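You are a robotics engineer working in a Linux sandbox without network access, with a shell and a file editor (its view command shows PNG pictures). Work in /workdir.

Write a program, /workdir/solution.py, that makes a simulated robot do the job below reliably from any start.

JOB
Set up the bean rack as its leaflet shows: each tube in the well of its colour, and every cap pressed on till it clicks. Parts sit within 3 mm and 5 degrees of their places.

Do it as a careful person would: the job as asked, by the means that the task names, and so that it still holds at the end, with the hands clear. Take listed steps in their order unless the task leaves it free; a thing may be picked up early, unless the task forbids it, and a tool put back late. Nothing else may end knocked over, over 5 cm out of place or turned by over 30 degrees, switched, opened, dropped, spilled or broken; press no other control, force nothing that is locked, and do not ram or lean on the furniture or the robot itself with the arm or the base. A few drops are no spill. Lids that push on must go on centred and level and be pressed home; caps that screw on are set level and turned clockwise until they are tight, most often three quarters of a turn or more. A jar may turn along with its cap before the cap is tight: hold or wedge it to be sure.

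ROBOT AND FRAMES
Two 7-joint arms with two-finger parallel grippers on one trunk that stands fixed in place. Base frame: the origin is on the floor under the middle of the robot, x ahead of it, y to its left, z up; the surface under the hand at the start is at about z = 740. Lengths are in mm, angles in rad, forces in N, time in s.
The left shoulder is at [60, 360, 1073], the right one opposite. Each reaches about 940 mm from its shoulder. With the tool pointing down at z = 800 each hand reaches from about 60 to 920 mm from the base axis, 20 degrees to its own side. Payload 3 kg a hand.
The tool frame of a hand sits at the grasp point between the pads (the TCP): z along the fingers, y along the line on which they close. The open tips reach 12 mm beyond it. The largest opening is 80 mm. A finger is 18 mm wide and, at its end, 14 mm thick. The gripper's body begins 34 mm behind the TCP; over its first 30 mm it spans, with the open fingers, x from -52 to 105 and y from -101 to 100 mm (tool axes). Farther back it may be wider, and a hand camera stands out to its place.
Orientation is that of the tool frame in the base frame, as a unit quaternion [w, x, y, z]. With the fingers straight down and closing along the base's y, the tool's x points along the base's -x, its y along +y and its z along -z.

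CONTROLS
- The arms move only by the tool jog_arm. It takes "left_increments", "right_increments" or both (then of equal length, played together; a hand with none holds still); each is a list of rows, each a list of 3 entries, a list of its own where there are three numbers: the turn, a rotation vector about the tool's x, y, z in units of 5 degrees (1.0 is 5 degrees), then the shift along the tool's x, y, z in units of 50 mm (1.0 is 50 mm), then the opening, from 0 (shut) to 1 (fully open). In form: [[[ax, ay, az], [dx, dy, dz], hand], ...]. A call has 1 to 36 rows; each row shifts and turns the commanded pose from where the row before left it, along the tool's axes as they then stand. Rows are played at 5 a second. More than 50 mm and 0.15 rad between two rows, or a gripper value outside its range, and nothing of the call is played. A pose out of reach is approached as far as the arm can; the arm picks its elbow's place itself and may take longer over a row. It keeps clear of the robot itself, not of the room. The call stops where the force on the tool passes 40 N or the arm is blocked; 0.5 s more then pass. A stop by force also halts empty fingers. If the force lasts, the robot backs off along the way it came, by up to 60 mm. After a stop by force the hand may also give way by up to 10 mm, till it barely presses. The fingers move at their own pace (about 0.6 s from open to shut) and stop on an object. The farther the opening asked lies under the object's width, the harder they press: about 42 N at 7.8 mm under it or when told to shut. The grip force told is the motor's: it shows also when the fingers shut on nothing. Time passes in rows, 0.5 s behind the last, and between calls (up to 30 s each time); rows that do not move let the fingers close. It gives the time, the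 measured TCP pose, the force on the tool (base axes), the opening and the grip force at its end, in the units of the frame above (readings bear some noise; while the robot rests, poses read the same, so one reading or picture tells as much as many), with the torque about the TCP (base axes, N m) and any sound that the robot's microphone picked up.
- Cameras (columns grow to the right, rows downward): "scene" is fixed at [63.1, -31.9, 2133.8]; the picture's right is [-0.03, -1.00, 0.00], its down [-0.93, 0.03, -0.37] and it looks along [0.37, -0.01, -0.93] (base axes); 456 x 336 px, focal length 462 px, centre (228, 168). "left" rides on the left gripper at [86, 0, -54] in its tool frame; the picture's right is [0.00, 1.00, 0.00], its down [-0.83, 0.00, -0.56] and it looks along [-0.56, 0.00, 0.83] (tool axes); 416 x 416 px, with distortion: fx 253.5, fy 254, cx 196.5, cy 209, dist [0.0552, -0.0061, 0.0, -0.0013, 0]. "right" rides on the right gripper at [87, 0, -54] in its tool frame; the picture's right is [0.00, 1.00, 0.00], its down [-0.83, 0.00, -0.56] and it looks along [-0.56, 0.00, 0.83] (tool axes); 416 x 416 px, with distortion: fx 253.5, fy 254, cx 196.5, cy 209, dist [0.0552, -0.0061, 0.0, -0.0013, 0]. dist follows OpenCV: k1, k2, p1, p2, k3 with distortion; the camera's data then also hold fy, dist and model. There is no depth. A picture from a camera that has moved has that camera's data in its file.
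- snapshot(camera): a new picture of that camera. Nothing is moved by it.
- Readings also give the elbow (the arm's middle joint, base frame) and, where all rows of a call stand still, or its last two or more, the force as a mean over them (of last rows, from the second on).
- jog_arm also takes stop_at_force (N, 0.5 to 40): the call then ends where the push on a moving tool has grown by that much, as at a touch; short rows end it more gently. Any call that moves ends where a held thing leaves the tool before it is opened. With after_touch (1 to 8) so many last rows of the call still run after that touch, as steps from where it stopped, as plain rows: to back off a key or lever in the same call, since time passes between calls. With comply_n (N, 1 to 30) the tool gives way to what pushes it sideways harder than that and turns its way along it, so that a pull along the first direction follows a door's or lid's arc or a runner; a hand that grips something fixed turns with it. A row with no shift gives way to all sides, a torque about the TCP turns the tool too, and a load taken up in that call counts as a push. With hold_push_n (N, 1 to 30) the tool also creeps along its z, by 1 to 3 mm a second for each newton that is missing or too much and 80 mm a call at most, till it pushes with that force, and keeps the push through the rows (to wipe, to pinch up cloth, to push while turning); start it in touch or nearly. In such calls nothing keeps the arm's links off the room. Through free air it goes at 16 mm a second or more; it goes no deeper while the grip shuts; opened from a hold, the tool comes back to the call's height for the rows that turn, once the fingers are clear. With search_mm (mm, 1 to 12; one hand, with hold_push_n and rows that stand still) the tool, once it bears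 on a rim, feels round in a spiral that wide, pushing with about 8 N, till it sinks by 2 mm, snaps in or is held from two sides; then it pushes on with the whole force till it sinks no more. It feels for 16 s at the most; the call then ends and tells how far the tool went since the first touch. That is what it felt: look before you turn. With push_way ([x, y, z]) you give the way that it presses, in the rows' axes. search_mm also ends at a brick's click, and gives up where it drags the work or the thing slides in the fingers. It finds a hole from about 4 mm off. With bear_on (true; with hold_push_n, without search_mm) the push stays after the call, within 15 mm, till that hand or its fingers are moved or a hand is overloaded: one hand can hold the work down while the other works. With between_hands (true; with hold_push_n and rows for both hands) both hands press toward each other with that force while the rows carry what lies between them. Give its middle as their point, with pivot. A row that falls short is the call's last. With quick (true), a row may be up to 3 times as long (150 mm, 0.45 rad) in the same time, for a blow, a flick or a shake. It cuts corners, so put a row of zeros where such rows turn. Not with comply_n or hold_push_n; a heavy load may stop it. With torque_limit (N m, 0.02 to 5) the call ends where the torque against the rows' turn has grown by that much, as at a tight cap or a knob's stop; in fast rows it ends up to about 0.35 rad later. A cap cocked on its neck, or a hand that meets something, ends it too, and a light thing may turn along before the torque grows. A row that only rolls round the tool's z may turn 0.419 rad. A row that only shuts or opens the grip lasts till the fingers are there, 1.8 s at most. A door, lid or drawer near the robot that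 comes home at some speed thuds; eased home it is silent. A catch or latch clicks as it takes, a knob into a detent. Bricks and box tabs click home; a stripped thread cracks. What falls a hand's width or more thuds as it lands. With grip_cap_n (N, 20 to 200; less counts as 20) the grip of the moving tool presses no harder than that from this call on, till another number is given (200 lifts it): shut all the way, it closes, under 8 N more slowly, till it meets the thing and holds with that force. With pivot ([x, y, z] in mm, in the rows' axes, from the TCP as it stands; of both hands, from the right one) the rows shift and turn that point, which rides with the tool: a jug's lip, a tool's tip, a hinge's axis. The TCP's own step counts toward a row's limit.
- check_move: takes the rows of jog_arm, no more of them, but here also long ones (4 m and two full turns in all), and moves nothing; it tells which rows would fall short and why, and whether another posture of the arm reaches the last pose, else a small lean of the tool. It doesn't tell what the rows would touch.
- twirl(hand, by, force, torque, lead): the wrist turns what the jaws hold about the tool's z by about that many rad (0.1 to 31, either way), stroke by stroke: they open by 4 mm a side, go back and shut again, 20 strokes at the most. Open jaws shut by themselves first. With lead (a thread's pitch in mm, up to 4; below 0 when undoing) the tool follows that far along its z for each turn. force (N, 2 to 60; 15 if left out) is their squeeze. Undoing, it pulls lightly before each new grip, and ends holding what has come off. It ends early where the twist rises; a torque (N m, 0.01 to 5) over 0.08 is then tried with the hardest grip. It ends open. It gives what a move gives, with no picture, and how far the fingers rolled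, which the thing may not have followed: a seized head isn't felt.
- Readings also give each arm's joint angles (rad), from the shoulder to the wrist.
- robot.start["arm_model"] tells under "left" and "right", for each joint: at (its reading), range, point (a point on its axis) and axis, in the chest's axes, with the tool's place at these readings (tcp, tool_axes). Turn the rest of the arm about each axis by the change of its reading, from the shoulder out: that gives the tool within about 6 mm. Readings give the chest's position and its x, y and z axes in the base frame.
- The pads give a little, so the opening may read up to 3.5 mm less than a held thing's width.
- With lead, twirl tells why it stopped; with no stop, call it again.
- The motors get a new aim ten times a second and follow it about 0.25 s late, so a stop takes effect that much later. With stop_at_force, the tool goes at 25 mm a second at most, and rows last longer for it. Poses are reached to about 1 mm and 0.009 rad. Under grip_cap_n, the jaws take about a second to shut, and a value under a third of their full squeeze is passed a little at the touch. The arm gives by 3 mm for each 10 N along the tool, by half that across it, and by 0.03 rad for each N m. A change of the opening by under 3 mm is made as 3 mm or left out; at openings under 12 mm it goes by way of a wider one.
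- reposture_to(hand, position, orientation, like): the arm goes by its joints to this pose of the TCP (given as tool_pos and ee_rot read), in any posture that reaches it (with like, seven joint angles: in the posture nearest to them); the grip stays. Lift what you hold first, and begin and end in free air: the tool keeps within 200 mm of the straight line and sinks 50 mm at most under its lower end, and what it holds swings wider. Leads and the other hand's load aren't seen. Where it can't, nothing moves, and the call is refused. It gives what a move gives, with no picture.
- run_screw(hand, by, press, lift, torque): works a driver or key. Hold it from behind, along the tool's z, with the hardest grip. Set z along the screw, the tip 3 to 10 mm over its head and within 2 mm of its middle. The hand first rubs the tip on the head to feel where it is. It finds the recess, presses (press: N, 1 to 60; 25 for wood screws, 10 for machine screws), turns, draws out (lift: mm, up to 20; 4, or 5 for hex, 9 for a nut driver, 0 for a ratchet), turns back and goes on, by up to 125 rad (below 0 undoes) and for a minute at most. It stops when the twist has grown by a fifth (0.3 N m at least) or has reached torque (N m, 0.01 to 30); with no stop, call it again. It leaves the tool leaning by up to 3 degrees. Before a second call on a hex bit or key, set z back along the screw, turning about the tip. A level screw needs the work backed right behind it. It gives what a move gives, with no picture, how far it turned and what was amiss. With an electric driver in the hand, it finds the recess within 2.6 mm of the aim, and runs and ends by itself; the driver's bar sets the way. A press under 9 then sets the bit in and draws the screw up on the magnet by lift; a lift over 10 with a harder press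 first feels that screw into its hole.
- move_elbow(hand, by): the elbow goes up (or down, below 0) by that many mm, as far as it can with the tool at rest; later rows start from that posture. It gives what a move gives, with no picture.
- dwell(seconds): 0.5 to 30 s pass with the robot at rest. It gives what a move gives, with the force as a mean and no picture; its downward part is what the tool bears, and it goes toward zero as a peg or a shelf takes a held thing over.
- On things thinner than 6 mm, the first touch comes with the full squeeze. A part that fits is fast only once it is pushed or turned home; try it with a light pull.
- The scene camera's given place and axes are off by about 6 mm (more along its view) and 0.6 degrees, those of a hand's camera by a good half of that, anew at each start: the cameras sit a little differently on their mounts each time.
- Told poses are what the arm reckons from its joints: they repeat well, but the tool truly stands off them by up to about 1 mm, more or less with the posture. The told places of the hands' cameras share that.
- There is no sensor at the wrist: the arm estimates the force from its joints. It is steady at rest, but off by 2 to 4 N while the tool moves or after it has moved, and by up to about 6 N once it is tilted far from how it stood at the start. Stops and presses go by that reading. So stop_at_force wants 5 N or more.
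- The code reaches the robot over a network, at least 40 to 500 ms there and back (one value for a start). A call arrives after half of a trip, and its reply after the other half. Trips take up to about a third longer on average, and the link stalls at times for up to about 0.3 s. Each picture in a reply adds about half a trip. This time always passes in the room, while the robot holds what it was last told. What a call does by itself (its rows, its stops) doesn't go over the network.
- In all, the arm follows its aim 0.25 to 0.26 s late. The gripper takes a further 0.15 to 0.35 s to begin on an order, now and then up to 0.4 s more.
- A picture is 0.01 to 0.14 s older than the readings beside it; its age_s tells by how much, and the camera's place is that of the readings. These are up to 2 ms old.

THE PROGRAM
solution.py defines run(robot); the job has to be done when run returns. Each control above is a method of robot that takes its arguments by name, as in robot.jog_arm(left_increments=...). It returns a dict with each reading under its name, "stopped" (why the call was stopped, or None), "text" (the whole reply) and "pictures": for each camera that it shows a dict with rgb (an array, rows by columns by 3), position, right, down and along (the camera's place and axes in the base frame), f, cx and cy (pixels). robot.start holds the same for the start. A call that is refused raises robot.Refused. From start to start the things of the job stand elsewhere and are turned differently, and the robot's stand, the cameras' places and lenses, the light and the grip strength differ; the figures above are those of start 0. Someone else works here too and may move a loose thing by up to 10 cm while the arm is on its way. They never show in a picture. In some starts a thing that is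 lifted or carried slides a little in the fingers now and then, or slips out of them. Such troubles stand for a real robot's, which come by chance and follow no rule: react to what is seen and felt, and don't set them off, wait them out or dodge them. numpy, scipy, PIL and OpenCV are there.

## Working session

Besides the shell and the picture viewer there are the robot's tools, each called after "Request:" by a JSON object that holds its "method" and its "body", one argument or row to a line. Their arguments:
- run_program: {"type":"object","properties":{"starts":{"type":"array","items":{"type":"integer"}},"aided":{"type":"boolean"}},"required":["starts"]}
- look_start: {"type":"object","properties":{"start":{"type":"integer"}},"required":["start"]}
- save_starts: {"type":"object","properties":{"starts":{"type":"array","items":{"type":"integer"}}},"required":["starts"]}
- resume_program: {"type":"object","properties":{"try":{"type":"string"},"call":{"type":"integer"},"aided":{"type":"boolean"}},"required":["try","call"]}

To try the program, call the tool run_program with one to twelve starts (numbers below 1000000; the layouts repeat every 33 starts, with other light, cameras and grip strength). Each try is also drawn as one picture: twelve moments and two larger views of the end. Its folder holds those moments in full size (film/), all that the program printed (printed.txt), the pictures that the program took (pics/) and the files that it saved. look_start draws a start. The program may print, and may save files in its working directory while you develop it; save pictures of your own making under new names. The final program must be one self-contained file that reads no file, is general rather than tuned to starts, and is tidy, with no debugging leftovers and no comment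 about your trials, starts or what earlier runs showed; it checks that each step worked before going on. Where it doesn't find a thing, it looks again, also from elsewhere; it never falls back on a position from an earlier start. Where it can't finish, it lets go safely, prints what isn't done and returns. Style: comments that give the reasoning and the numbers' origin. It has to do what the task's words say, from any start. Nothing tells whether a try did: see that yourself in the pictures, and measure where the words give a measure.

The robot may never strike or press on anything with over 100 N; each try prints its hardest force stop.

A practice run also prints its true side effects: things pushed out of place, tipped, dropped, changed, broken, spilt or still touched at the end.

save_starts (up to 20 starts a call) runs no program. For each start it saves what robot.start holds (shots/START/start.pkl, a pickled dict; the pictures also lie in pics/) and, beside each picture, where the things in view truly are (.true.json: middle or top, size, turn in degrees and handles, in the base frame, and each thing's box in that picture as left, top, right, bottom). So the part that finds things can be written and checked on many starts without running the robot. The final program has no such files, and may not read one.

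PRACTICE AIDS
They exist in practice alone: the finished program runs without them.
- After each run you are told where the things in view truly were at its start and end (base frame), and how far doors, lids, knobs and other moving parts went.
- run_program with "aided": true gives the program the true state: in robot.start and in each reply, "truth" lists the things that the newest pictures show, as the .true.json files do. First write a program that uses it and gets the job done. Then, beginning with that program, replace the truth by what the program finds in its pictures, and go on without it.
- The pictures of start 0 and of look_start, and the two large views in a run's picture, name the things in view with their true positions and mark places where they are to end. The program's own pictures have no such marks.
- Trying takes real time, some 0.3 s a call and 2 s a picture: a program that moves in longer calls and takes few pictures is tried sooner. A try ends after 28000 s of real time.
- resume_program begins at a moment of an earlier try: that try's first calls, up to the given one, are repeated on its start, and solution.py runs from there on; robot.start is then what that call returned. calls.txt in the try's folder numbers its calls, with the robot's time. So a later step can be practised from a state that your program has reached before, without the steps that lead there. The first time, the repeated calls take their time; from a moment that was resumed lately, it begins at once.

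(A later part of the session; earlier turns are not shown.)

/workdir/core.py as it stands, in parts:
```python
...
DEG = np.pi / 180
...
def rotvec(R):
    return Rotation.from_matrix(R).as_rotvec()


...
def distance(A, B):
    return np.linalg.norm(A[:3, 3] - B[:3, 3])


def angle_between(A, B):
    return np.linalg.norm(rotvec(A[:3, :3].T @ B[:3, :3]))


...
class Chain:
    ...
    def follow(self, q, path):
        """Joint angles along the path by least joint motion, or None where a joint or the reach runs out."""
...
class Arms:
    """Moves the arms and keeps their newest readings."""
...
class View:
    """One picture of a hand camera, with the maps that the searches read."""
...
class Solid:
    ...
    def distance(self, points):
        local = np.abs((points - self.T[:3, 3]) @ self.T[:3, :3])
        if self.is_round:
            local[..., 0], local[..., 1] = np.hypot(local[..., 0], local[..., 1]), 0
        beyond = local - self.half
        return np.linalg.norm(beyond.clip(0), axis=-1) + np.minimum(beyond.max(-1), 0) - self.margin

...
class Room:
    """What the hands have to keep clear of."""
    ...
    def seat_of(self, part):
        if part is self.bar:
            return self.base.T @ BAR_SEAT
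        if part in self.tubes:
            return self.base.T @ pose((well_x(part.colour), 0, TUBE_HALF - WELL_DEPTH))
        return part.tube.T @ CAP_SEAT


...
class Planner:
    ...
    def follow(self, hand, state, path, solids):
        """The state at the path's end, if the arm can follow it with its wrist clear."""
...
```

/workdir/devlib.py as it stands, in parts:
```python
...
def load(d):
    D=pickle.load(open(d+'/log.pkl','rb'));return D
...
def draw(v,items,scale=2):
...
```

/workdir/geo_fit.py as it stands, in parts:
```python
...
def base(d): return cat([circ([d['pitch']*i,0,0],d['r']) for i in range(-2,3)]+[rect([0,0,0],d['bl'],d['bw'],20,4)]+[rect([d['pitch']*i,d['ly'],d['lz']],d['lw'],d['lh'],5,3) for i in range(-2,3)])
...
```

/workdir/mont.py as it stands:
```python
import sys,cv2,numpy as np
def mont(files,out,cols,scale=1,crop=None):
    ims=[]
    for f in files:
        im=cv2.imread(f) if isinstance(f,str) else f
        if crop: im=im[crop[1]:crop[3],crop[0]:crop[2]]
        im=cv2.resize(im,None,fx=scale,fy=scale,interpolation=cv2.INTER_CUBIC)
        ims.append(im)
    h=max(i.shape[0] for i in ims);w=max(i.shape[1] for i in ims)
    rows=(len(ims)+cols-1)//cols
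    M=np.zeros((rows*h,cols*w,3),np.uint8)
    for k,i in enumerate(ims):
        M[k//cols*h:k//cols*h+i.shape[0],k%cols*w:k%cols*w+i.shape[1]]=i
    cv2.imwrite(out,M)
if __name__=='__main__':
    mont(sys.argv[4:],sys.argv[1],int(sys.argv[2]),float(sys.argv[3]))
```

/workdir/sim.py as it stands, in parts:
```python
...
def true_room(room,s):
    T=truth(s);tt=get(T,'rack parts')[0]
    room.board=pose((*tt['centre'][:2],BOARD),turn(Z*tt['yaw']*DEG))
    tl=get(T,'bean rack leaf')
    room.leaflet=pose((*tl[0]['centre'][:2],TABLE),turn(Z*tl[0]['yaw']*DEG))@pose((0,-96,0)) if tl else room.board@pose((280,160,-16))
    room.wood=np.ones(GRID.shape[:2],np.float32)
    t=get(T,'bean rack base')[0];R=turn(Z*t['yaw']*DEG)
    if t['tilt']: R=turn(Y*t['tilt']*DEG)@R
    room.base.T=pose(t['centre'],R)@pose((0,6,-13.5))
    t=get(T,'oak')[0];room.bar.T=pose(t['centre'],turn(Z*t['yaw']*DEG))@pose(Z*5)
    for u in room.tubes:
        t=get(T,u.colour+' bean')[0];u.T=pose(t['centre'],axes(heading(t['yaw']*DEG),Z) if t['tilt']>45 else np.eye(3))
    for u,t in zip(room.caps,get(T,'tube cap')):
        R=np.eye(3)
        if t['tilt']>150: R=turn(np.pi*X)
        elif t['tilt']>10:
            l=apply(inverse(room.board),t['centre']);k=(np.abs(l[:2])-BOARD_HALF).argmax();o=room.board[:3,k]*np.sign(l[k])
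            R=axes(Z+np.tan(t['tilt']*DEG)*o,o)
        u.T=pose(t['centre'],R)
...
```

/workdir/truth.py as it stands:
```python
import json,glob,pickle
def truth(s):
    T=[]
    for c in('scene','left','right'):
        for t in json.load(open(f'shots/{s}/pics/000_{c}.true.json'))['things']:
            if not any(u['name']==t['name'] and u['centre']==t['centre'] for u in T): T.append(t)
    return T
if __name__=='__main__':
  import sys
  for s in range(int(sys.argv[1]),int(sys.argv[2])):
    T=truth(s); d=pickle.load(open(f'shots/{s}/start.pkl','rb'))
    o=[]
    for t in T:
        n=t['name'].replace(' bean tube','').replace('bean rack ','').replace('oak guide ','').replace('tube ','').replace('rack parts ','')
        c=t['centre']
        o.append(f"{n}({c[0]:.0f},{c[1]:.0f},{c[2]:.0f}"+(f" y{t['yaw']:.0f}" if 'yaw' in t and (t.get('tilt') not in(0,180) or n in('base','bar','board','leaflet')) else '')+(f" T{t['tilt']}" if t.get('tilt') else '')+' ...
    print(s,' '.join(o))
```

Request:
{"method": "run_program", "body": {
  "starts": [0,1,4],
  "aided": true
}}

```text
start 0: the program ran to its end; ended at 795 s after 373 calls; force stops 0; side effects: none; picture: runs/016_start0/film.png
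truly, at the start (base frame, mm): bean rack base middle [699.0, 17.0, 788.0], turned -91.0 degrees; oak guide bar middle [565.0, 18.0, 770.0], turned -91.0 degrees; red bean tube middle [550.0, 281.0, 804.0], turned -173.0 degrees; yellow bean tube middle [646.0, 302.0, 803.0], turned 22.0 degrees; green bean tube middle [442.0, 197.0, 755.0], turned -77.0 degrees; blue bean tube middle [720.0, 301.0, 803.0], turned -91.0 degrees; purple bean tube middle [827.0, 181.0, 755.0], turned -90.0 degrees; tube cap middle [818.0, 76.0, 749.0], turned 168.0 degrees; tube cap middle [682.0, -238.0, 765.0], turned 89.0 degrees; tube cap middle [492.0, -90.0, 757.0], turned -121.0 degrees; tube cap middle [675.0, -169.0, 765.0], turned 81.0 degrees; tube cap middle [511.0, -277.0, 757.0], turned 74.0 degrees; rack parts board middle [640.0, 18.0, 752.0], turned -91.0 degrees; red napkin middle [603.0, -479.0, 748.0], its own corners [[572.0, -352.0, 741.0], [641.0, -534.0, 754.0], [619.0, -432.0, 755.0], [730.0, -485.0, 749.0]], 36% lying open; bean rack leaflet middle [916.0, -322.0, 873.0], turned -90.0 degrees
truly, at the end (base frame, mm): bean rack base middle [328.0, 20.0, 772.0], turned -91.0 degrees; oak guide bar middle [334.0, 20.0, 797.0], turned -91.0 degrees; red bean tube middle [335.0, 121.0, 800.0], turned 149.0 degrees; yellow bean tube middle [334.0, 70.0, 800.0], turned 1.0 degrees; green bean tube middle [333.0, 21.0, 800.0], turned 11.0 degrees; blue bean tube middle [720.0, 301.0, 804.0], turned -91.0 degrees; purple bean tube middle [827.0, 181.0, 755.0], turned -90.0 degrees; tube cap middle [818.0, 76.0, 749.0], turned 168.0 degrees; tube cap middle [682.0, -238.0, 765.0], turned 89.0 degrees; tube cap middle [492.0, -90.0, 757.0], turned -121.0 degrees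; tube cap middle [675.0, -169.0, 765.0], turned 81.0 degrees; tube cap middle [511.0, -277.0, 757.0], turned 74.0 degrees; red napkin middle [603.0, -479.0, 748.0], its own corners [[572.0, -352.0, 741.0], [641.0, -534.0, 754.0], [619.0, -432.0, 755.0], [730.0, -485.0, 749.0]], 36% lying open; almond cookie box middle [335.0, -670.0, 759.0], turned -3.0 degrees; sugar cube box middle [458.0, -720.0, 755.0], turned -87.0 degrees
Looking again, as the green tube does not seem to sit right
Looking again, as the guide bar is not where it was
Looking again, as the guide bar is not where it was
Looking again, as the guide bar is not where it was
Looking again, as the guide bar is not where it was
Looking again, as the guide bar is not where it was
Looking again, as there is no way to take the green tube
Not done: guide bar, red tube, yellow tube, green tube, blue tube, purple tube, cap for the red tube, cap for the yellow tube, cap for the green tube, cap for the blue tube, cap for the purple tube

start 1: the program ran to its end; ended at 6740 s after 2975 calls; force stops 0; side effects: none; picture: runs/016_start1/film.png
truly, at the start (base frame, mm): bean rack base middle [699.0, 9.0, 788.0], turned 115.0 degrees; oak guide bar middle [565.0, 0.0, 770.0], turned -90.0 degrees; red bean tube middle [479.0, 132.0, 788.0], turned -117.0 degrees; yellow bean tube middle [750.0, 194.0, 803.0], turned 38.0 degrees; green bean tube middle [522.0, 219.0, 804.0], turned 42.0 degrees; blue bean tube middle [755.0, 279.0, 803.0], turned 107.0 degrees; purple bean tube middle [441.0, -36.0, 755.0], turned -56.0 degrees; tube cap middle [698.0, -184.0, 765.0], turned -46.0 degrees; tube cap middle [685.0, -255.0, 765.0], turned 90.0 degrees; tube cap middle [497.0,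 -197.0, 758.0], turned -82.0 degrees; tube cap middle [603.0, -277.0, 765.0], turned -104.0 degrees; tube cap middle [543.0, -263.0, 765.0], turned -172.0 degrees; rack parts board middle [640.0, 0.0, 752.0], turned -90.0 degrees; red napkin middle [603.0, -479.0, 748.0], its own corners [[572.0, -352.0, 741.0], [641.0, -534.0, 754.0], [619.0, -432.0, 755.0], [730.0, -485.0, 749.0]], 36% lying open
truly, at the end (base frame, mm): bean rack base middle [323.0, 0.0, 772.0], turned 89.0 degrees; oak guide bar middle [318.0, 0.0, 797.0], turned -91.0 degrees; yellow bean tube middle [317.0, -49.0, 800.0], turned 24.0 degrees; green bean tube middle [317.0, 0.0, 800.0], turned 5.0 degrees; blue bean tube middle [318.0, 50.0, 800.0], turned 33.0 degrees; purple bean tube middle [320.0, 101.0, 799.0], turned 97.0 degrees; tube cap middle [320.0, 101.0, 843.0], turned -1.0 degrees; tube cap middle [685.0, -255.0, 765.0], turned 90.0 degrees; tube cap middle [543.0, -263.0, 765.0], turned -173.0 degrees; red napkin middle [603.0, -479.0, 748.0], its own corners [[572.0, -352.0, 741.0], [641.0, -534.0, 754.0], [619.0, -432.0, 755.0], [730.0, -485.0, 749.0]], 36% lying open; almond cookie box middle [335.0, -670.0, 759.0], turned -3.0 degrees; sugar cube box middle [458.0, -720.0, 755.0], turned -87.0 degrees
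Looking again, as the green tube does not seem to sit right
Looking again, as the purple tube does not seem to sit right
Looking again, as the yellow tube does not seem to sit right
Looking again, as the blue tube was not found
Looking again, as the green tube is not where it was
Looking again, as the blue tube was not found
Looking again, as the blue tube was not found
Looking again, as the blue tube was not found
Looking again, as the blue tube was not found
Looking again, as the green tube is not where it was
Looking again, as the blue tube was not found
Looking again, as the yellow tube does not seem to sit right
Looking again, as the green tube is not where it was
Looking again, as the green tube is not where it was
Looking again, as the yellow tube does not seem to sit right
Looking again, as the yellow tube does not seem to sit right
Looking again, as the green tube is not where it was
Looking again, as the right arm was stopped on its way: it fell short
Looking again, as the purple tube was not found
Looking again, as the purple tube was not found
Looking again, as the purple tube was not found
Looking again, as the purple tube was not found
Looking again, as the yellow tube is not where it was
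Looking again, as the guide bar was not found
Looking again, as the guide bar was not found
Looking again, as the guide bar was not found
Looking again, as the guide bar was not found
Looking again, as the guide bar was not found
Looking again, as the guide bar was not found
Looking again, as the right arm was stopped on its way: it fell short
Looking again, as the cap for the green tube was not found
Looking again, as the right arm was stopped on its way: it fell short
Not done: guide bar, cap for the red tube, cap for the yellow tube, cap for the green tube, cap for the blue tube, cap for the purple tube

start 4: the program ran to its end; ended at 2838 s after 1083 calls; force stops 0; side effects: none; picture: runs/016_start4/film.png
truly, at the start (base frame, mm): bean rack base middle [749.0, -7.0, 788.0], turned -90.0 degrees; oak guide bar middle [615.0, -8.0, 770.0], turned -90.0 degrees; red bean tube middle [637.0, 314.0, 788.0], turned -81.0 degrees; yellow bean tube middle [806.0, 189.0, 803.0], turned -18.0 degrees; green bean tube middle [575.0, 252.0, 804.0], turned -118.0 degrees; blue bean tube middle [796.0, 247.0, 803.0], turned 116.0 degrees; purple bean tube middle [689.0, 182.0, 803.0], turned -90.0 degrees; tube cap middle [548.0, -144.0, 758.0], turned -117.0 degrees; tube cap middle [585.0, -237.0, 765.0], turned -108.0 degrees; tube cap middle [869.0, 45.0, 749.0], turned 97.0 degrees; tube cap middle [657.0, -286.0, 765.0], turned -36.0 degrees; tube cap middle [681.0, -203.0, 765.0], turned 38.0 degrees; rack parts board middle [690.0, -8.0, 752.0], turned -90.0 degrees; red napkin middle [653.0, -479.0, 748.0], its own corners [[622.0, -352.0, 741.0], [691.0, -534.0, 754.0], [669.0, -432.0, 755.0], [780.0, -485.0, 749.0]], 36% lying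 open; bean rack leaflet middle [944.0, -299.0, 873.0], turned -92.0 degrees
truly, at the end (base frame, mm): bean rack base middle [378.0, -10.0, 772.0], turned -90.0 degrees; oak guide bar middle [384.0, -10.0, 797.0], turned -90.0 degrees; red bean tube middle [383.0, 90.0, 800.0], turned -58.0 degrees; yellow bean tube middle [383.0, 41.0, 800.0], turned -92.0 degrees; green bean tube middle [384.0, -10.0, 800.0], turned -151.0 degrees; blue bean tube middle [384.0, -59.0, 800.0], turned 53.0 degrees; purple bean tube middle [689.0, 182.0, 804.0], turned -90.0 degrees; tube cap middle [548.0, -144.0, 758.0], turned -117.0 degrees; tube cap middle [585.0, -237.0, 765.0], turned -108.0 degrees; tube cap middle [869.0, 45.0, 749.0], turned 97.0 degrees; tube cap middle [657.0, -286.0, 765.0], turned -36.0 degrees; tube cap middle [681.0, -203.0, 765.0], turned 38.0 degrees; almond cookie box middle [385.0, -670.0, 759.0], turned -3.0 degrees; red napkin middle [653.0, -479.0, 748.0], its own corners [[622.0, -352.0, 741.0], [691.0, -534.0, 754.0], [669.0, -432.0, 755.0], [780.0, -485.0, 749.0]], 36% lying open
Looking again, as there is no way to take the blue tube
Looking again, as there is no way to take the blue tube
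Looking again, as the blue tube does not seem to sit right
Looking again, as the guide bar is not where it was
Looking again, as the guide bar is not where it was
Looking again, as the yellow tube was not found
Looking again, as the guide bar is not where it was
Looking again, as the yellow tube was not found
Looking again, as the yellow tube was not found
Looking again, as the yellow tube was not found
Looking again, as the blue tube was not found
Looking again, as the blue tube was not found
Looking again, as there is no way to take the yellow tube
Looking again, as the right arm was stopped on its way: it fell short
Looking again, as the guide bar is not where it was
Looking again, as the guide bar is not where it was
Looking again, as the guide bar is not where it was
Not done: guide bar, red tube, yellow tube, green tube, blue tube, purple tube, cap for the red tube, cap for the yellow tube, cap for the green tube, cap for the blue tube, cap for the purple tube
```

```bash
cd /workdir && head -120 runs/016_start0/dbg.txt | cut -c1-220; tail -1 runs/016_start*/dbg.txt
```

```text
#0 t0 survey
  bas[704  17 776]z1.0 gui[565  18 775]z1.0 red[550 280 804]z1.0 yel[647 302 804]z1.0 gre[441 197 755]z0.0 blu[720 301 804]z1.0 pur[827 181 755]z-0.0 cap[ 511 -278  757]z0.8 cap[493 -91 756]z0.9 cap[ 683 -239  765]z1.0 c
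#30 t56 step base
    fit look_again v14 d[1.1 1.1 0.2] r[ 0.1  0.2 -0.1] sh0.93 n197
  #33 t78 close_on base left [705.6  18.  783.7] y-91 l1
    gap 45.8 grip [0.9 0.  4.5] q [ 0.4  1.   0.1  1.4 -0.1  0.8 -1. ]
    fit see_grip v15 d[0.  0.3 0.5] r[ 0.5 -0.1  0.1] sh0.99 n141
    fit see_grip v15 d[0.  0.4 0.7] r[ 0.4 -0.1  0.1] sh0.99 n143
  #41 t93 lower base
    #43 jog_arm left [334.9  19.7 764.6] F[ -1.8   1.2 -17.7] gap45.8  stopped in row 8 (left hand): the force on the tool changed by as much as was asked; the commanded pose now li
    -> True left [0.2 0.8 1.2] [334.9  19.7 764.6] y-90 l0
    fit look_again v16 d[0.3 0.3 0.9] r[ 0.1  0.2 -0.2] sh0.93 n197
#46 t100 step guide bar
    fit look_again v17 d[1.  0.2 0.2] r[-0. -0. -0.] sh0.94 n132
  #48 t103 close_on guide bar left [565.8  18.5 771.8] y-91 l1
    gap 45.5 grip [ 1.2  0.  -1.7] q [ 0.5  0.7  0.1  2.  -0.1  0.5 -0.9]
    fit see_grip v18 d[ 0.4  0.3 -0.3] r[-0.3  0.  -0.2] sh0.68 n82
    fit see_grip v18 d[ 1.1  0.4 -0.8] r[-0.1  0.2 -0.1] sh0.68 n82
    fit see_seat v19 d[-0.5 -0.1 -0.1] r[-0.  0.  0.] sh0.94 n110
  #57 t118 lower guide bar
    #59 jog_arm left [334.7  18.1 800.3] F[1.5 0.9 2.1] gap45.5  stopped in row 15 (left hand): the force on the tool changed by as much as was asked; the commanded pose now l
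    -> True left [-0.1 -0.4  1. ] [334.7  18.1 800.3] y-91 l0
    fit sits v20 d[-0.6 -0.5  0.9] r[-0.   0.1 -0. ] sh0.78 n132
#62 t126 step red tube
    fit look_again v21 d[ 0.6  0.2 -1. ] r[0.  0.1 7.9] sh0.91 n74
  #64 t131 close_on red tube left [551.2 280.6 835.6] y-39 l0
    gap 29.9 grip [ 0.5  0.  32.3] q [ 0.3  0.3 -0.1  2.4  0.1  0.5 -0.6]
    fit see_grip v22 d[ 0.1  0.6 -0.6] r[-0.  -0.5 -0. ] sh0.79 n63
    fit see_grip v22 d[ 0.4  0.6 -0.9] r[ 0.2 -0.2  0. ] sh0.91 n64
    fit see_seat v22 d[-0.5 -0.   0.5] r[ 0.1  0.  -0.1] sh0.81 n99
  #70 t141 lower red tube
    #72 jog_arm left [335.5 119.1 831.5] F[ 1.2 -1.1  0.1] gap29.9  stopped in row 32 (left hand): the force on the tool changed by as much as was asked; the commanded pose now l
    -> True left [-0.3  0.3 -0.2] [335.5 119.1 831.5] y-78 l1
    fit sits v23 d[-0.8  0.3 -0.3] r[-0.5 -0.1  0. ] sh0.77 n31
#75 t153 step yellow tube
    fit look_again v24 d[ 0.1  0.4 -0.3] r[0.1 0.  6.1] sh0.89 n73
  #77 t157 close_on yellow tube left [646.7 302.1 836. ] y-77 l0
    gap 29.6 grip [-0.1  0.  32. ] q [ 0.2  0.5 -0.1  2.1  0.1  0.6 -1.3]
    fit see_grip v25 d[-0.   0.3 -0.4] r[ 0.3 -0.  -0. ] sh0.85 n65
    fit see_grip v25 d[-0.   0.2 -0.6] r[ 0.3  0.1 -0. ] sh0.95 n65
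    fit see_seat v25 d[-0.  -0.1  0.2] r[ 0.  -0.1  0. ] sh0.79 n72
  #83 t169 lower yellow tube
    #85 jog_arm left [335.   70.1 831.7] F[-0.7 -0.2 -1.3] gap29.3  stopped in row 32 (left hand): the force on the tool changed by as much as was asked; the commanded pose now l
    -> True left [-0.  -0.1 -0.2] [335.   70.1 831.7] y-99 l0
    fit sits v26 d[-0.2  1.2  1.7] r[-0.7  0.   0. ] sh0.68 n31
#88 t181 step green tube
    fit look_again v27 d[-0.  -0.2 -0.1] r[ 0.  -0.1  0.1] sh0.87 n47
    lead look_again 0.17
  #90 t185 close_on green tube left [440.8 196.5 754.6] y-167 l0
    gap 28.4 grip [-0.3  0.  -0.5] q [ 0.4  0.4  0.   2.6 -0.1  0.1 -2.5]
  #94 t192 hand_over green tube
    fit see_grip v28 d[ 0.3  0.4 -0.7] r[-0.   0.2  0. ] sh0.80 n15
    fit see_grip v28 d[ 2.6  0.3 -1.7] r[-0.   0.8  0.1] sh0.80 n15
    lead hand_over 0.00
    fit hand_over v29 d[-1.4 -1.2 -1.2] r[-0.4 -0.3 -0.3] sh0.94 n47
  #98 t203 close_on green tube right [ 478.6  -23.6 1002.6] y90 l45
    gap 29.3 grip [ 1.   0.  32.9] q [ 1.  -0.  -0.4  2.4  1.2  0.7 -1.9]
    #105 reposture_to left [ 399.8  429.6 1079.8] F[ 1.  -0.2 -1.8] gap80.0  
    fit see_grip v30 d[0.2 0.5 0.1] r[-0.1 -0.3  0. ] sh0.92 n60
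    fit see_grip v30 d[0.3 0.5 0.1] r[-0.2 -0.4  0. ] sh0.88 n60
    fit see_seat v30 d[-1.3 -0.4 -0.6] r[-0.  -0.1  0.2] sh0.59 n120
  #107 t220 lower green tube
    #109 jog_arm right [333.8  21.4 833.4] F[2.  1.5 0.8] gap29.3  stopped in row 32 (right hand): the force on the tool changed by as much as was asked; the commanded pose now 
    -> True left [0.  0.6 0.6] [333.8  21.4 833.4] y89 l0
    fit sits v31 d[ -0.7  -0.7 -12.6] r[0.2 0.5 0. ] sh0.81 n31
  !! step Trouble('the green tube does not seem to sit right')
#112 t232 survey
  #146 t298 check_seats
    fit check_seats v47 d[ 1.9 -3.1  0.2] r[-0.   0.  -0.5] sh0.18 n1053
    fit sits v47 d[ 1.8 -0.7  1.2] r[ 0.8  2.9 -1.1] sh0.23 n890
    fit sits v47 d[ 2.  -1.2  2. ] r[1.1 3.2 0. ] sh0.02 n189
    fit sits v47 d[ 0.1 -0.   4.9] r[0.2 0.1 0. ] sh0.01 n217
    fit sits v47 d[1.2 0.  1.4] r[1.3 1.  0. ] sh0.04 n210
    fit sits v47 d[0.9 0.5 6.9] r[-0.4  0.7 -0. ] sh0.01 n199
    fit sits v47 d[0. 0. 0.] r[0. 0. 0.] sh0.00 n183
  bas*[330   0 762]z1.0 gui[382  48 812]z1.0 red[336 120 801]z1.0 yel[334  70 800]z1.0 gre[333  20 800]z1.0 blu[720 301 804]z1.0 pur[827 181 755]z-0.0 cap[ 511 -278  757]z0.8 cap[493 -91 756]z0.9 cap[818  76 749]z-1.0 ca
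#146 t298 step guide bar
    fit look_again v48 d[-2.9 -5.3 -0.1] r[ 0.   0.  -0.4] sh0.08 n156
  !! step Trouble('the guide bar is not where it was')
#148 t310 survey
  #182 t376 check_seats
    fit check_seats v64 d[0.4 1.5 0.8] r[-0.1  0.1  1.1] sh0.17 n1495
    fit sits v64 d[ 1.2 -2.1  0.3] r[ 2.   7.9 -0.1] sh0.20 n886
    fit sits v64 d[-1.6  1.5  5.2] r[1.4 1.9 0. ] sh0.07 n173
    fit sits v64 d[-2.5  1.9 13.1] r[0.4 0.2 0. ] sh0.08 n162
    fit sits v64 d[-1.  -2.3  5. ] r[0.3 0.7 0. ] sh0.03 n199
    fit sits v64 d[-0.3 -0.6 -4.3] r[ 0.3 -0.1  0. ] sh0.01 n201
    fit sits v64 d[0. 0. 0.] r[ 0. -0.  0.] sh0.00 n195
  bas*[331   6 766]z1.0 gui[381  48 811]z1.0 red[336 120 801]z1.0 yel[335  70 800]z1.0 gre[333  20 800]z1.0 blu[720 301 804]z1.0 pur[827 181 755]z-0.0 cap[ 511 -278  757]z0.8 cap[493 -91 756]z0.9 cap[ 683 -239  765]z1.0 
#182 t376 step guide bar
    fit look_again v65 d[-5.9 -3.   0.5] r[ 0.   0.  -2.7] sh0.15 n156
  !! step Trouble('the guide bar is not where it was')
#184 t388 survey
  #218 t454 check_seats
    fit check_seats v81 d[ 1.6  2.8 -1.8] r[-0.  -0.   0.2] sh0.14 n1541
    fit sits v81 d[ 1.3  3.  -0.1] r[-1.  -8.2  0.4] sh0.22 n923
    fit sits v81 d[  0.7   1.  -13.2] r[-2.2 -1.4 -0. ] sh0.05 n217
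    fit sits v81 d[ 0.4 -1.1  7.7] r[-0.1  0.2 -0. ] sh0.01 n166
    fit sits v81 d[ 1.7 -0.2 -7.1] r[-1.5  1.8 -0. ] sh0.13 n246
    fit sits v81 d[0.5 0.4 6.1] r[ 0.2 -0.6  0. ] sh0.03 n183
    fit sits v81 d[-0.4 -1.2 -4.9] r[ 0.2 -0.1  0. ] sh0.02 n181
  bas*[319  13 753]z1.0 gui[334  20 803]z1.0 red[335 120 801]z1.0 yel[334  70 800]z1.0 gre[333  20 800]z1.0 blu[721 301 804]z1.0 pur[827 180 755]z-0.0 cap[ 511 -278  757]z0.8 cap[493 -91 756]z0.9 cap[818  76 749]z-1.0 ca
#218 t454 step guide bar
    fit look_again v82 d[-0.5  0.1 -0.5] r[ 0.1 -0.   0.1] sh0.48 n156
  !! step Trouble('the guide bar is not where it was')
#220 t466 survey
  #254 t532 check_seats
    fit check_seats v98 d[2.5 2.  0.8] r[-0.1  0.  -0.4] sh0.16 n1515
    fit sits v98 d[ 0.1 -4.2 -1.2] r[ 1.2  5.7 -1.3] sh0.21 n897
    fit sits v98 d[-1.9  1.5 -7. ] r[0.3 0.1 0. ] sh0.05 n185
    fit sits v98 d[-3.   3.2 12.5] r[0.6 1.6 0. ] sh0.09 n174
    fit sits v98 d[-2.2 -3.   7.9] r[ 0.5 -0.3  0. ] sh0.04 n201
    fit sits v98 d[ 0.2 -0.2 -7.9] r[ 0.5 -0.   0. ] sh0.02 n203
    fit sits v98 d[0. 0. 0.] r[ 0. -0. -0.] sh0.00 n190
  bas*[332   6 764]z1.0 gui[381  47 811]z1.0 red[335 120 801]z1.0 yel[334  70 800]z1.0 gre[333  20 800]z1.0 blu[721 301 803]z1.0 pur[827 180 755]z-0.0 cap[ 511 -278  757]z0.8 cap[493 -91 756]z0.9 cap[818  76 749]z-1.0 ca
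#254 t532 step guide bar
    fit look_again v99 d[-5.5 -3.9  0.4] r[ 0.   0.  -2.7] sh0.15 n156
  !! step Trouble('the guide bar is not where it was')
#256 t544 survey
  #290 t610 check_seatstail: option used in invalid context -- 1
```

```bash
cd /workdir && cat >> devlib.py <<'E'
def run_views(d):
    L=load(d)['log'];V=[]
    for l in L:
        p=dict(l['picture']);p['rgb']=cv2.imdecode(p['rgb'],1);V.append(View(p,l['hand'],l['tool'],l['gap'],l['mounts']))
    return L,V
def room_of(l):
    r=Room()
    for p in r.parts: p.T,p.hand,p.grip,p.seated=l['parts'][p.name]
    return r
E
sed -i "s/axes(heading(t\['yaw'\]\*DEG),Z)/axes(heading((t['yaw']-90)*DEG),Z)/" sim.py
cat > t6.py <<'E'
from devlib import *
from mont import mont
L,V=run_views('runs/016_start0');r=room_of(L[31]);ims=[]
g=r.tubes[2]
ims.append(draw(V[28],[(g.outline,V[28].tool@L[28]['parts'][g.name][2])],1.25))
ims.append(draw(V[29],[],1.25))
ims.append(draw(V[30],[(rack_outline,r.base.T)],1.25))
ims.append(draw(V[31],[(g.seated_outline,r.seat_of(g))],1.25))
ims+=[draw(V[k],[(rack_outline,r.base.T)],1.25) for k in (46,47)]
mont(ims,'v/a.png',3)
E
python3 t6.py
```

```text
(no output)
```

View /workdir/v/a.png

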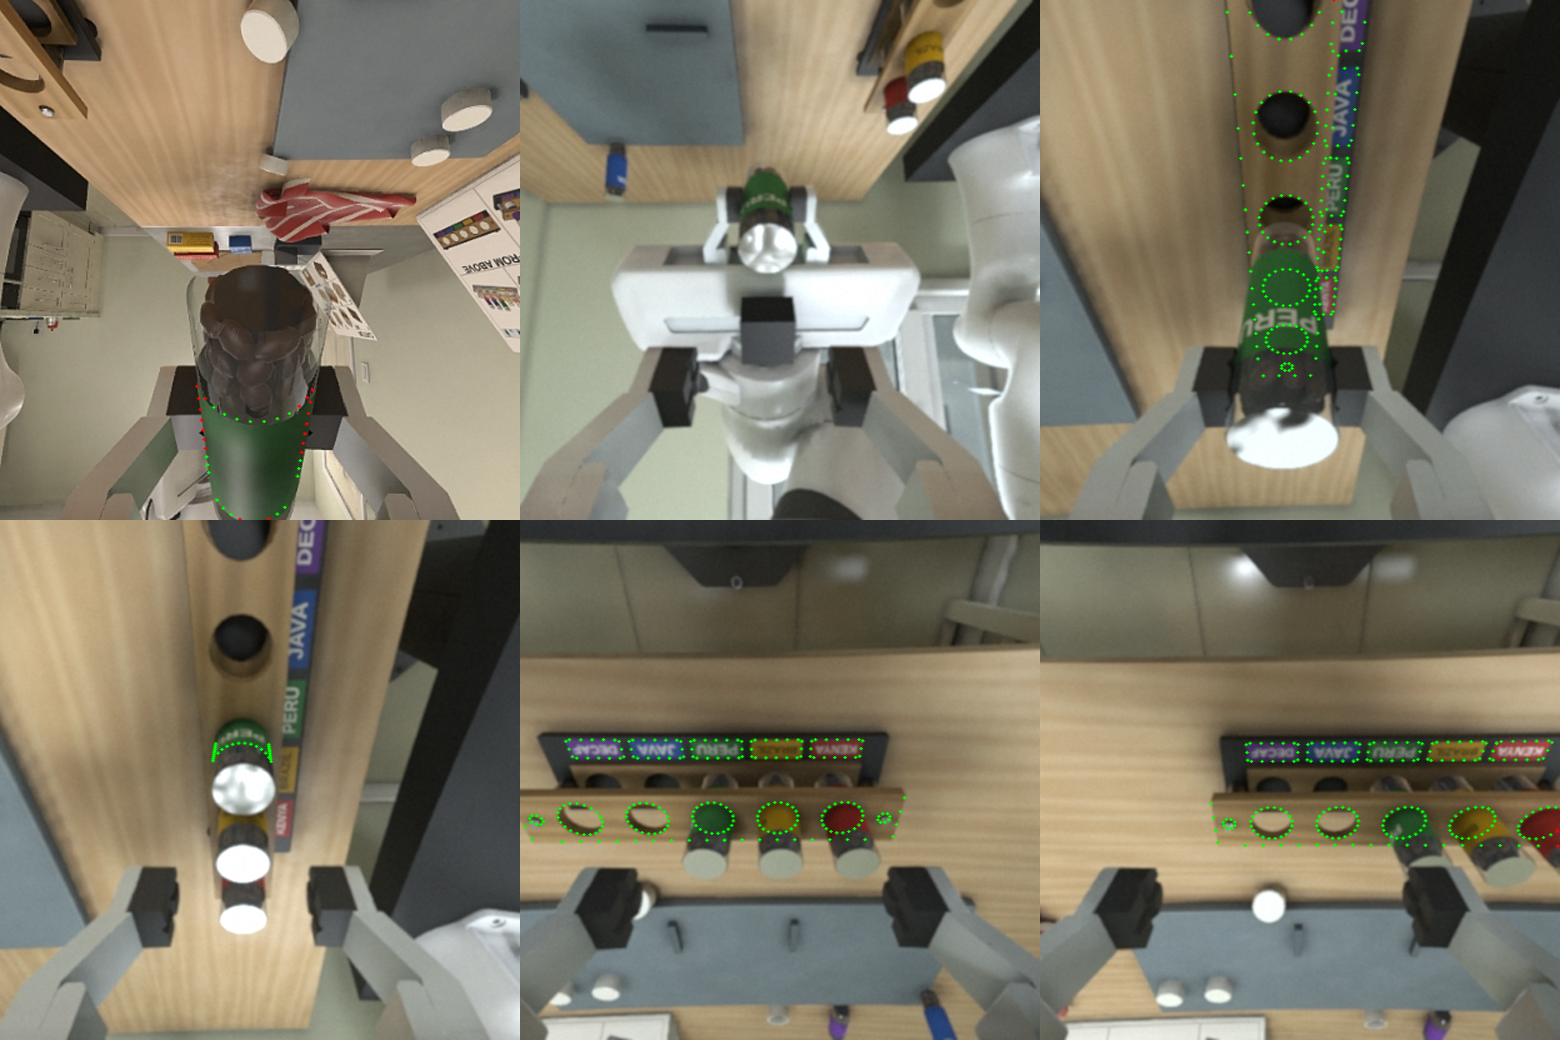

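```bash
cd /workdir && for s in 0 1 4; do tail -n1 runs/016_start$s/dbg.txt; ls -la --time-style=full-iso runs/016_start$s/dbg.txt runs/016_start$s/pics/0*_left.png | sed -n '1p;2p;$p' | cut -c30-; done; grep -h -A1 SHORT runs/016_start*/dbg.txt | cut -c1-200; grep -A22 'step cap' runs/016_start1/dbg.txt | grep -v "check_seats\|survey" | head -75 | cut -c1-170
cat > t7.py <<'E'
from devlib import *
class Fake:
    def __init__(s,start): s.start=start
for d in sys.argv[1:]:
    D=load(d);a=Arms(Fake(D['start']));E=[]
    for h,q,T0,path,q1,r in D['jogs']:
        if r or len(path)<4: continue
        tr=a.chain[h].follow(q,path)
        e=9 if tr is None else np.abs(tr[-1]-q1).max();E.append(e)
        if e>0.45 and len([x for x in E if x>.45])<7: print(h,q,'->',q1,'pred',None if tr is None else tr[-1],path[-1][:3,3])
    print(d,len(E),np.percentile(E,[50,75,90,97,100]).round(2).tolist())
E
python3 t7.py runs/016_start{0,1}
```

```text
END calls 373 clock 795.3 pics 155 cpu 100
42 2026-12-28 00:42:12.272083590 +0000 runs/016_start0/dbg.txt
78 1970-01-01 00:00:00.000000000 +0000 runs/016_start0/pics/000_left.png
16 1970-01-01 00:00:00.000000000 +0000 runs/016_start0/pics/097_left.png
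END calls 2975 clock 6739.5 pics 1299 cpu 1062
26 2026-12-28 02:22:47.578571562 +0000 runs/016_start1/dbg.txt
83 1970-01-01 00:00:00.000000000 +0000 runs/016_start1/pics/000_left.png
22 1970-01-01 00:00:00.000000000 +0000 runs/016_start1/pics/098_left.png
END calls 1083 clock 2837.7 pics 476 cpu 378
56 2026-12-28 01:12:45.722394335 +0000 runs/016_start4/dbg.txt
74 1970-01-01 00:00:00.000000000 +0000 runs/016_start4/pics/000_left.png
86 1970-01-01 00:00:00.000000000 +0000 runs/016_start4/pics/098_left.png
    SHORT right [268.3  65.3 945.9] y-0 l1 wanted [270.9  66.4 934.1] y-1 l0 [ 0.4 -0.   0.7  2.5  0.1  0.7  1.1]
  !! survey Trouble('the right arm was stopped on its way: it fell short')
--
    SHORT right [268.5 -66.1 946.8] y-0 l1 wanted [270.8 -63.7 934.7] y-1 l0 [ 0.4 -0.4  0.6  2.8  0.3  0.7  0.7]
  !! survey Trouble('the right arm was stopped on its way: it fell short')
--
    SHORT right [265.5  64.3 944.9] y1 l1 wanted [272.4  66.4 934.8] y-0 l0 [ 0.1 -0.1  1.   2.5  0.1  0.7  1. ]
  !! survey Trouble('the right arm was stopped on its way: it fell short')
--
    SHORT right [334.2 -78.5 946.6] y0 l1 wanted [338.7 -78.  935. ] y-0 l0 [ 0.4 -0.3  0.4  2.7  0.2  0.7  0.7]
  !! survey Trouble('the right arm was stopped on its way: it fell short')
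#1496 t3356 step cap for the red tube
    fit look_again v647 d[ 0.1  0.2 -1.2] r[-0.  -0.  -0.1] sh0.98 n58
    hollow look_again -0.08
  #1498 t3369 close_on cap for the red tube right [ 602.9 -276.1  769.3] y30 l0
    gap 35.1 grip [-3.7  0.   8.7] q [-0.3  0.6  0.4  2.2 -0.5  0.5  0. ]
    fit see_grip v648 d[-0.9  0.   0.5] r[-0.2 -0.6 -0. ] sh0.78 n40
    fit see_grip v648 d[-0.1  0.1 -0.3] r[-0.1  2.6 -0. ] sh0.90 n39
    fit see_seat v648 d[ 1.  -0.  -0.4] r[-0.5 -0.5  0. ] sh0.88 n64
  #1504 t3381 lower cap for the red tube
    #1506 jog_arm right [ 316.  -103.   850.7] F[-1.9 -1.7  2.6] gap34.8  stopped in row 15 (right hand): the force on the tool changed by as much as was asked; the comma
    -> True left [-0.3 -0.1  1.7] [ 316.  -103.   850.7] y90 l1
  #1506 t3386 press right
    #1511 jog_arm right [ 317.1 -101.4  848.8] F[-3.2 -5.9 19.7] gap34.8 snap 
    fit sits v649 d[-0.5  0.5 -1.2] r[7.8 0.7 0.1] sh0.71 n56
#1515 t3395 step cap for the yellow tube
    fit look_again v650 d[ 0.2  0.4 -1.1] r[0.  0.1 1. ] sh0.98 n58
    hollow look_again -0.07
  #1517 t3401 close_on cap for the yellow tube right [ 494.3 -196.3  761.8] y179 l24
    gap 34.8 grip [-0.4  0.   8. ] q [-0.6  0.7  0.8  2.4 -2.1  0.5 -1.2]
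    fit see_grip v651 d[-0.1 -0.  -1.3] r[-0.1  0.8  0. ] sh0.69 n36
    fit see_grip v651 d[ 1.3 -0.2 -2.8] r[ 0.1  2.1 -0. ] sh0.94 n36
    fit see_seat v651 d[ 0.5 -0.3  0.3] r[-0.7 -0.2 -0. ] sh0.77 n61
  #1523 t3413 lower cap for the yellow tube
    #1525 jog_arm right [317.4 -49.9 848.8] F[-2.3 -0.1  2.9] gap34.8  stopped in row 13 (right hand): the force on the tool changed by as much as was asked; the commande
    -> True left [ 0.5 -0.2  2. ] [317.4 -49.9 848.8] y117 l13
  #1525 t3419 press right
    #1532 jog_arm right [318.  -49.1 847. ] F[-3.5 -4.5 24. ] gap34.8 snap 
    fit sits v652 d[-0.5  1.8 -1.4] r[-2.4  1.  -0. ] sh0.93 n58
#1536 t3430 step cap for the purple tube
    fit look_again v653 d[ 0.4 -0.4 -0.9] r[ 0.1 -0.   0.1] sh0.98 n58
    hollow look_again -0.07
  #1538 t3434 close_on cap for the purple tube right [ 697.9 -183.3  769.6] y60 l0
    gap 35.1 grip [0.8 0.  4.5] q [ 0.   0.8  0.3  1.7 -0.3  0.7 -0.6]
    fit see_grip v654 d[-0.4 -0.   0. ] r[0. 2. 0.] sh1.00 n34
    fit see_grip v654 d[-0.2  0.  -0.1] r[0.  2.6 0. ] sh1.00 n34
    fit see_seat v654 d[ 0.6  0.1 -0.9] r[-1.1  0.1  0. ] sh0.78 n64
  #1544 t3446 lower cap for the purple tube
    #1546 jog_arm right [318.5 102.2 846.7] F[-1.  -0.8  3.2] gap35.1  stopped in row 15 (right hand): the force on the tool changed by as much as was asked; the commande
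    -> True left [0.3 0.6 1.3] [318.5 102.2 846.7] y104 l1
  #1546 t3452 press right
    fit sits v655 d[-0.2  1.4 -0.1] r[-2.5 -0.8 -0. ] sh0.95 n57
#1558 t3464 step cap for the purple tube
  #1558 t3464 press_again cap for the purple tube
    #1561 jog_arm right [316.8 104.5 864.7] F[-1.8 -1.1  1.2] gap0.0  stopped in row 11 (right hand): the force on the tool changed by as much as was asked; the commanded
  #1561 t3471 press right
#1571 t3482 step cap for the purple tube
  #1571 t3482 press_again cap for the purple tube
    #1574 jog_arm right [318.  103.9 864.3] F[-1.8 -0.6  3.4] gap0.0  stopped in row 12 (right hand): the force on the tool changed by as much as was asked; the commanded
  #1574 t3488 press right
    #1584 jog_arm right [317.6 103.7 921.7] F[-0.9  0.2  0.9] gap0.0 snap 
    fit sits v657 d[-0.2 -0.1 -0.4] r[ 0.1  2.4 -0. ] sh0.45 n254
    fit sits v657 d[ 0.1  0.1 -1.7] r[ 0.5 -0.3 -0. ] sh0.58 n48
    fit sits v657 d[-0.5  0.5 -0.7] r[-0.4 -0.4 -0. ] sh0.59 n66
    fit sits v657 d[-0.  -0.  -1.4] r[ 0.4  0.1 -0. ] sh0.68 n66
    fit sits v657 d[-1.   0.1 -1.2] r[0.5 1.  0. ] sh0.62 n66
    fit sits v657 d[-0.5 -0.2  1.5] r[-0.1  0.4 -0. ] sh0.69 n62
    fit sits v657 d[ 0.7 -0.3 -0.3] r[-1.5  0.1 -0. ] sh0.91 n67
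    fit sits v657 d[ 2.  -0.8 -2.1] r[-0.1  0.2 -0. ] sh0.98 n117
    fit sits v657 d[ 5.  -0.2 -9.6] r[-0.5  9.   0. ] sh0.53 n118
    fit sits v657 d[ 4.8  1.9 -9.7] r[-1.4  7.5  0. ] sh0.41 n118
    fit sits v657 d[ 2.5  1.7 -3.3] r[ 0.2 -0.4  0. ] sh0.96 n91
    fit sits v673 d[-1.   0.3  0.6] r[0.3 0.8 0.5] sh0.52 n868
    fit sits v673 d[ 1.   0.5 -1.8] r[ 1.4 -1.4  0. ] sh0.53 n178
--
#2376 t5334 step cap for the green tube
  !! step Trouble('the cap for the green tube was not found')
    fit sits v1037 d[-1.2  0.4  0.5] r[0.1 1.2 0.4] sh0.55 n865
    fit sits v1037 d[ 0.2  0.5 -1.3] r[ 1.  -0.4  0. ] sh0.51 n179
    fit sits v1037 d[-0.6  0.9 -0.9] r[ 1.2 -0.2  0. ] sh0.52 n199
    fit sits v1037 d[-1.7  0.  -0.4] r[0.2 0.7 0. ] sh0.61 n211
    fit sits v1037 d[-2.5  0.2 -0.5] r[ 0.   1.3 -0. ] sh0.51 n233
    fit sits v1037 d[-1.6  0.8  0.8] r[-0.8  1.2  0. ] sh0.49 n197
    fit sits v1037 d[ 3.3  1.7 -8.2] r[-2.5 10.6 -0. ] sh0.44 n332
    fit sits v1047 d[-0.2  0.2 -0.1] r[ 0.2  0.4 -0. ] sh0.50 n1266
    fit sits v1047 d[ 0.  -0.1 -2.1] r[-0.4 -0.8 -0. ] sh0.43 n264
runs/016_start0 192 [0.01, 0.02, 0.02, 0.04, 0.07]
runs/016_start1 1536 [0.02, 0.03, 0.04, 0.05, 0.12]
```

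```bash
cd /workdir && cat > t7.py <<'E'
from devlib import *
for d in sys.argv[1:]:
    D=load(d);L=D['log'];ends=[(h,p[-1]) for h,q,T0,p,q1,r in D['jogs']];j=0
    for k,l in enumerate(L[:50]):
        c=[(distance(T,l['tool'])+30*angle_between(T,l['tool']),T) for h,T in ends[:260] if h==l['hand']]
        T=min(c,key=lambda x:x[0])[1]
        if k%2==0 or k>13: print(k,l['tag'][:6],l['hand'][0],(l['tool']-T)[:3,3],(rotvec(l['tool'][:3,:3]@T[:3,:3].T)/DEG).round(2).tolist(),end=' | ' if k%2 else '\n')
E
python3 t7.py runs/016_start1; echo; grep -m3 "changed by as much" runs/016_start1/calls.txt; sed -n 40,46p runs/016_start1/calls.txt | cut -c1-400
```

```text
0 tour l [-0.9 -0.1  0.1] [0.01, -0.24, 0.11]
2 tour l [-0.5  0.  -0.2] [-0.16, -0.16, -0.0]
4 tour l [-0.2  0.   0.4] [-0.01, -0.18, -0.02]
6 tour l [-0.6  0.2  0.3] [-0.1, -0.05, 0.03]
8 tour r [0.1 0.  0.2] [0.0, -0.02, 0.0]
10 tour r [0.  0.  0.5] [-0.11, 0.02, -0.17]
12 tour r [-0.2  0.4  1.1] [0.0, -0.23, 0.11]
14 take l [-0.9  0.4 -0.4] [0.17, 0.01, 0.15]
15 line_u l [-0.   2.2  0. ] [-0.08, 0.1, -0.26] | 16 releas l [ 0.5 -0.5 -0.1] [0.0, 0.0, -0.0]
17 take l [ 0.4 -0.7 -0.7] [0.14, 0.04, 0.03] | 18 line_u l [ 0.4 -0.7 -0.2] [0.09, -0.07, -0.01]
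19 instal l [ 1.  -0.6 -0.6] [0.09, 0.1, -0.01] | 20 releas l [0.  0.4 0.4] [-0.08, 0.08, -0.08]
21 take l [ 0.4  0.4 -0.4] [-0.03, 0.31, -0.07] | 22 line_u l [ 1.1 -0.2 -0.2] [0.15, 0.45, -0.2]
23 releas l [-0.1  0.3  0.6] [0.0, 0.0, -0.0] | 24 take l [ 0.   0.9 -1.1] [0.06, 0.09, 0.04]
25 line_u l [-0.2  0.5  0.2] [0.1, 0.04, -0.0] | 26 releas l [ 0.2  0.  -0.3] [0.0, -0.0, -0.0]
27 take l [-0.1  0.2 -0.2] [0.04, 0.17, -0.04] | 28 take l [-0.3  0.4  0.1] [-0.07, 0.33, 0.17]
29 line_u l [ 0.6 -0.2  0.4] [0.05, 0.02, 0.15] | 30 releas l [-0.1  0.7 -0.2] [0.0, -0.0, 0.08]
31 tour l [ 0.6 -0.1  0.2] [0.09, 0.1, -0.24] | 32 tour l [ 0.7 -1.6  0.2] [-0.02, 0.1, -0.23]
33 tour l [ 0.6 -1.1  0.8] [0.08, 0.24, -0.16] | 34 tour l [ 0.4 -0.6  0.1] [0.13, -0.09, 0.04]
35 tour l [ 0.3 -0.3  0.3] [0.2, 0.12, -0.04] | 36 tour l [-0.1 -0.6  0.5] [0.23, 0.0, -0.23]
37 tour l [ 0.3 -0.8  0.8] [-0.0, 0.26, -0.33] | 38 tour r [-0.3  0.7 -0.1] [-0.33, -0.13, 0.14]
39 tour r [-0.5  0.9 -0.1] [-0.32, -0.13, 0.26] | 40 tour r [-0.2  0.9  0.5] [-0.32, 0.32, 0.0]
41 tour r [-0.9  1.   0.4] [-0.11, 0.02, 0.08] | 42 tour r [-0.5  0.9  0.4] [-0.2, 0.12, 0.04]
43 tour r [-1.2  0.8 -0.2] [-0.23, 0.46, 0.11] | 44 tour r [-0.7  0.2  0.7] [-0.1, 0.05, 0.08]
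45 tour r [-0.2  0.4  0.6] [-0.23, 0.23, 0.14] | 46 tour r [0.  0.8 0.6] [-0.23, 0.23, 0.05]
47 take l [ 0.8 -2.2  0.6] [0.06, 0.06, -0.11] | 48 take l [ 0.6 -1.4  0.4] [0.15, -0.03, -0.09]
49 take l [ 0.5 -1.7  1. ] [0.33, 0.23, -0.11] | 
40 95.6 s jog_arm
41 95.7 s snapshot
42 97.4 s jog_arm
43 99.2 s jog_arm
44 100.5 s jog_arm
45 102.1 s jog_arm
46 102.2 s snapshot
```

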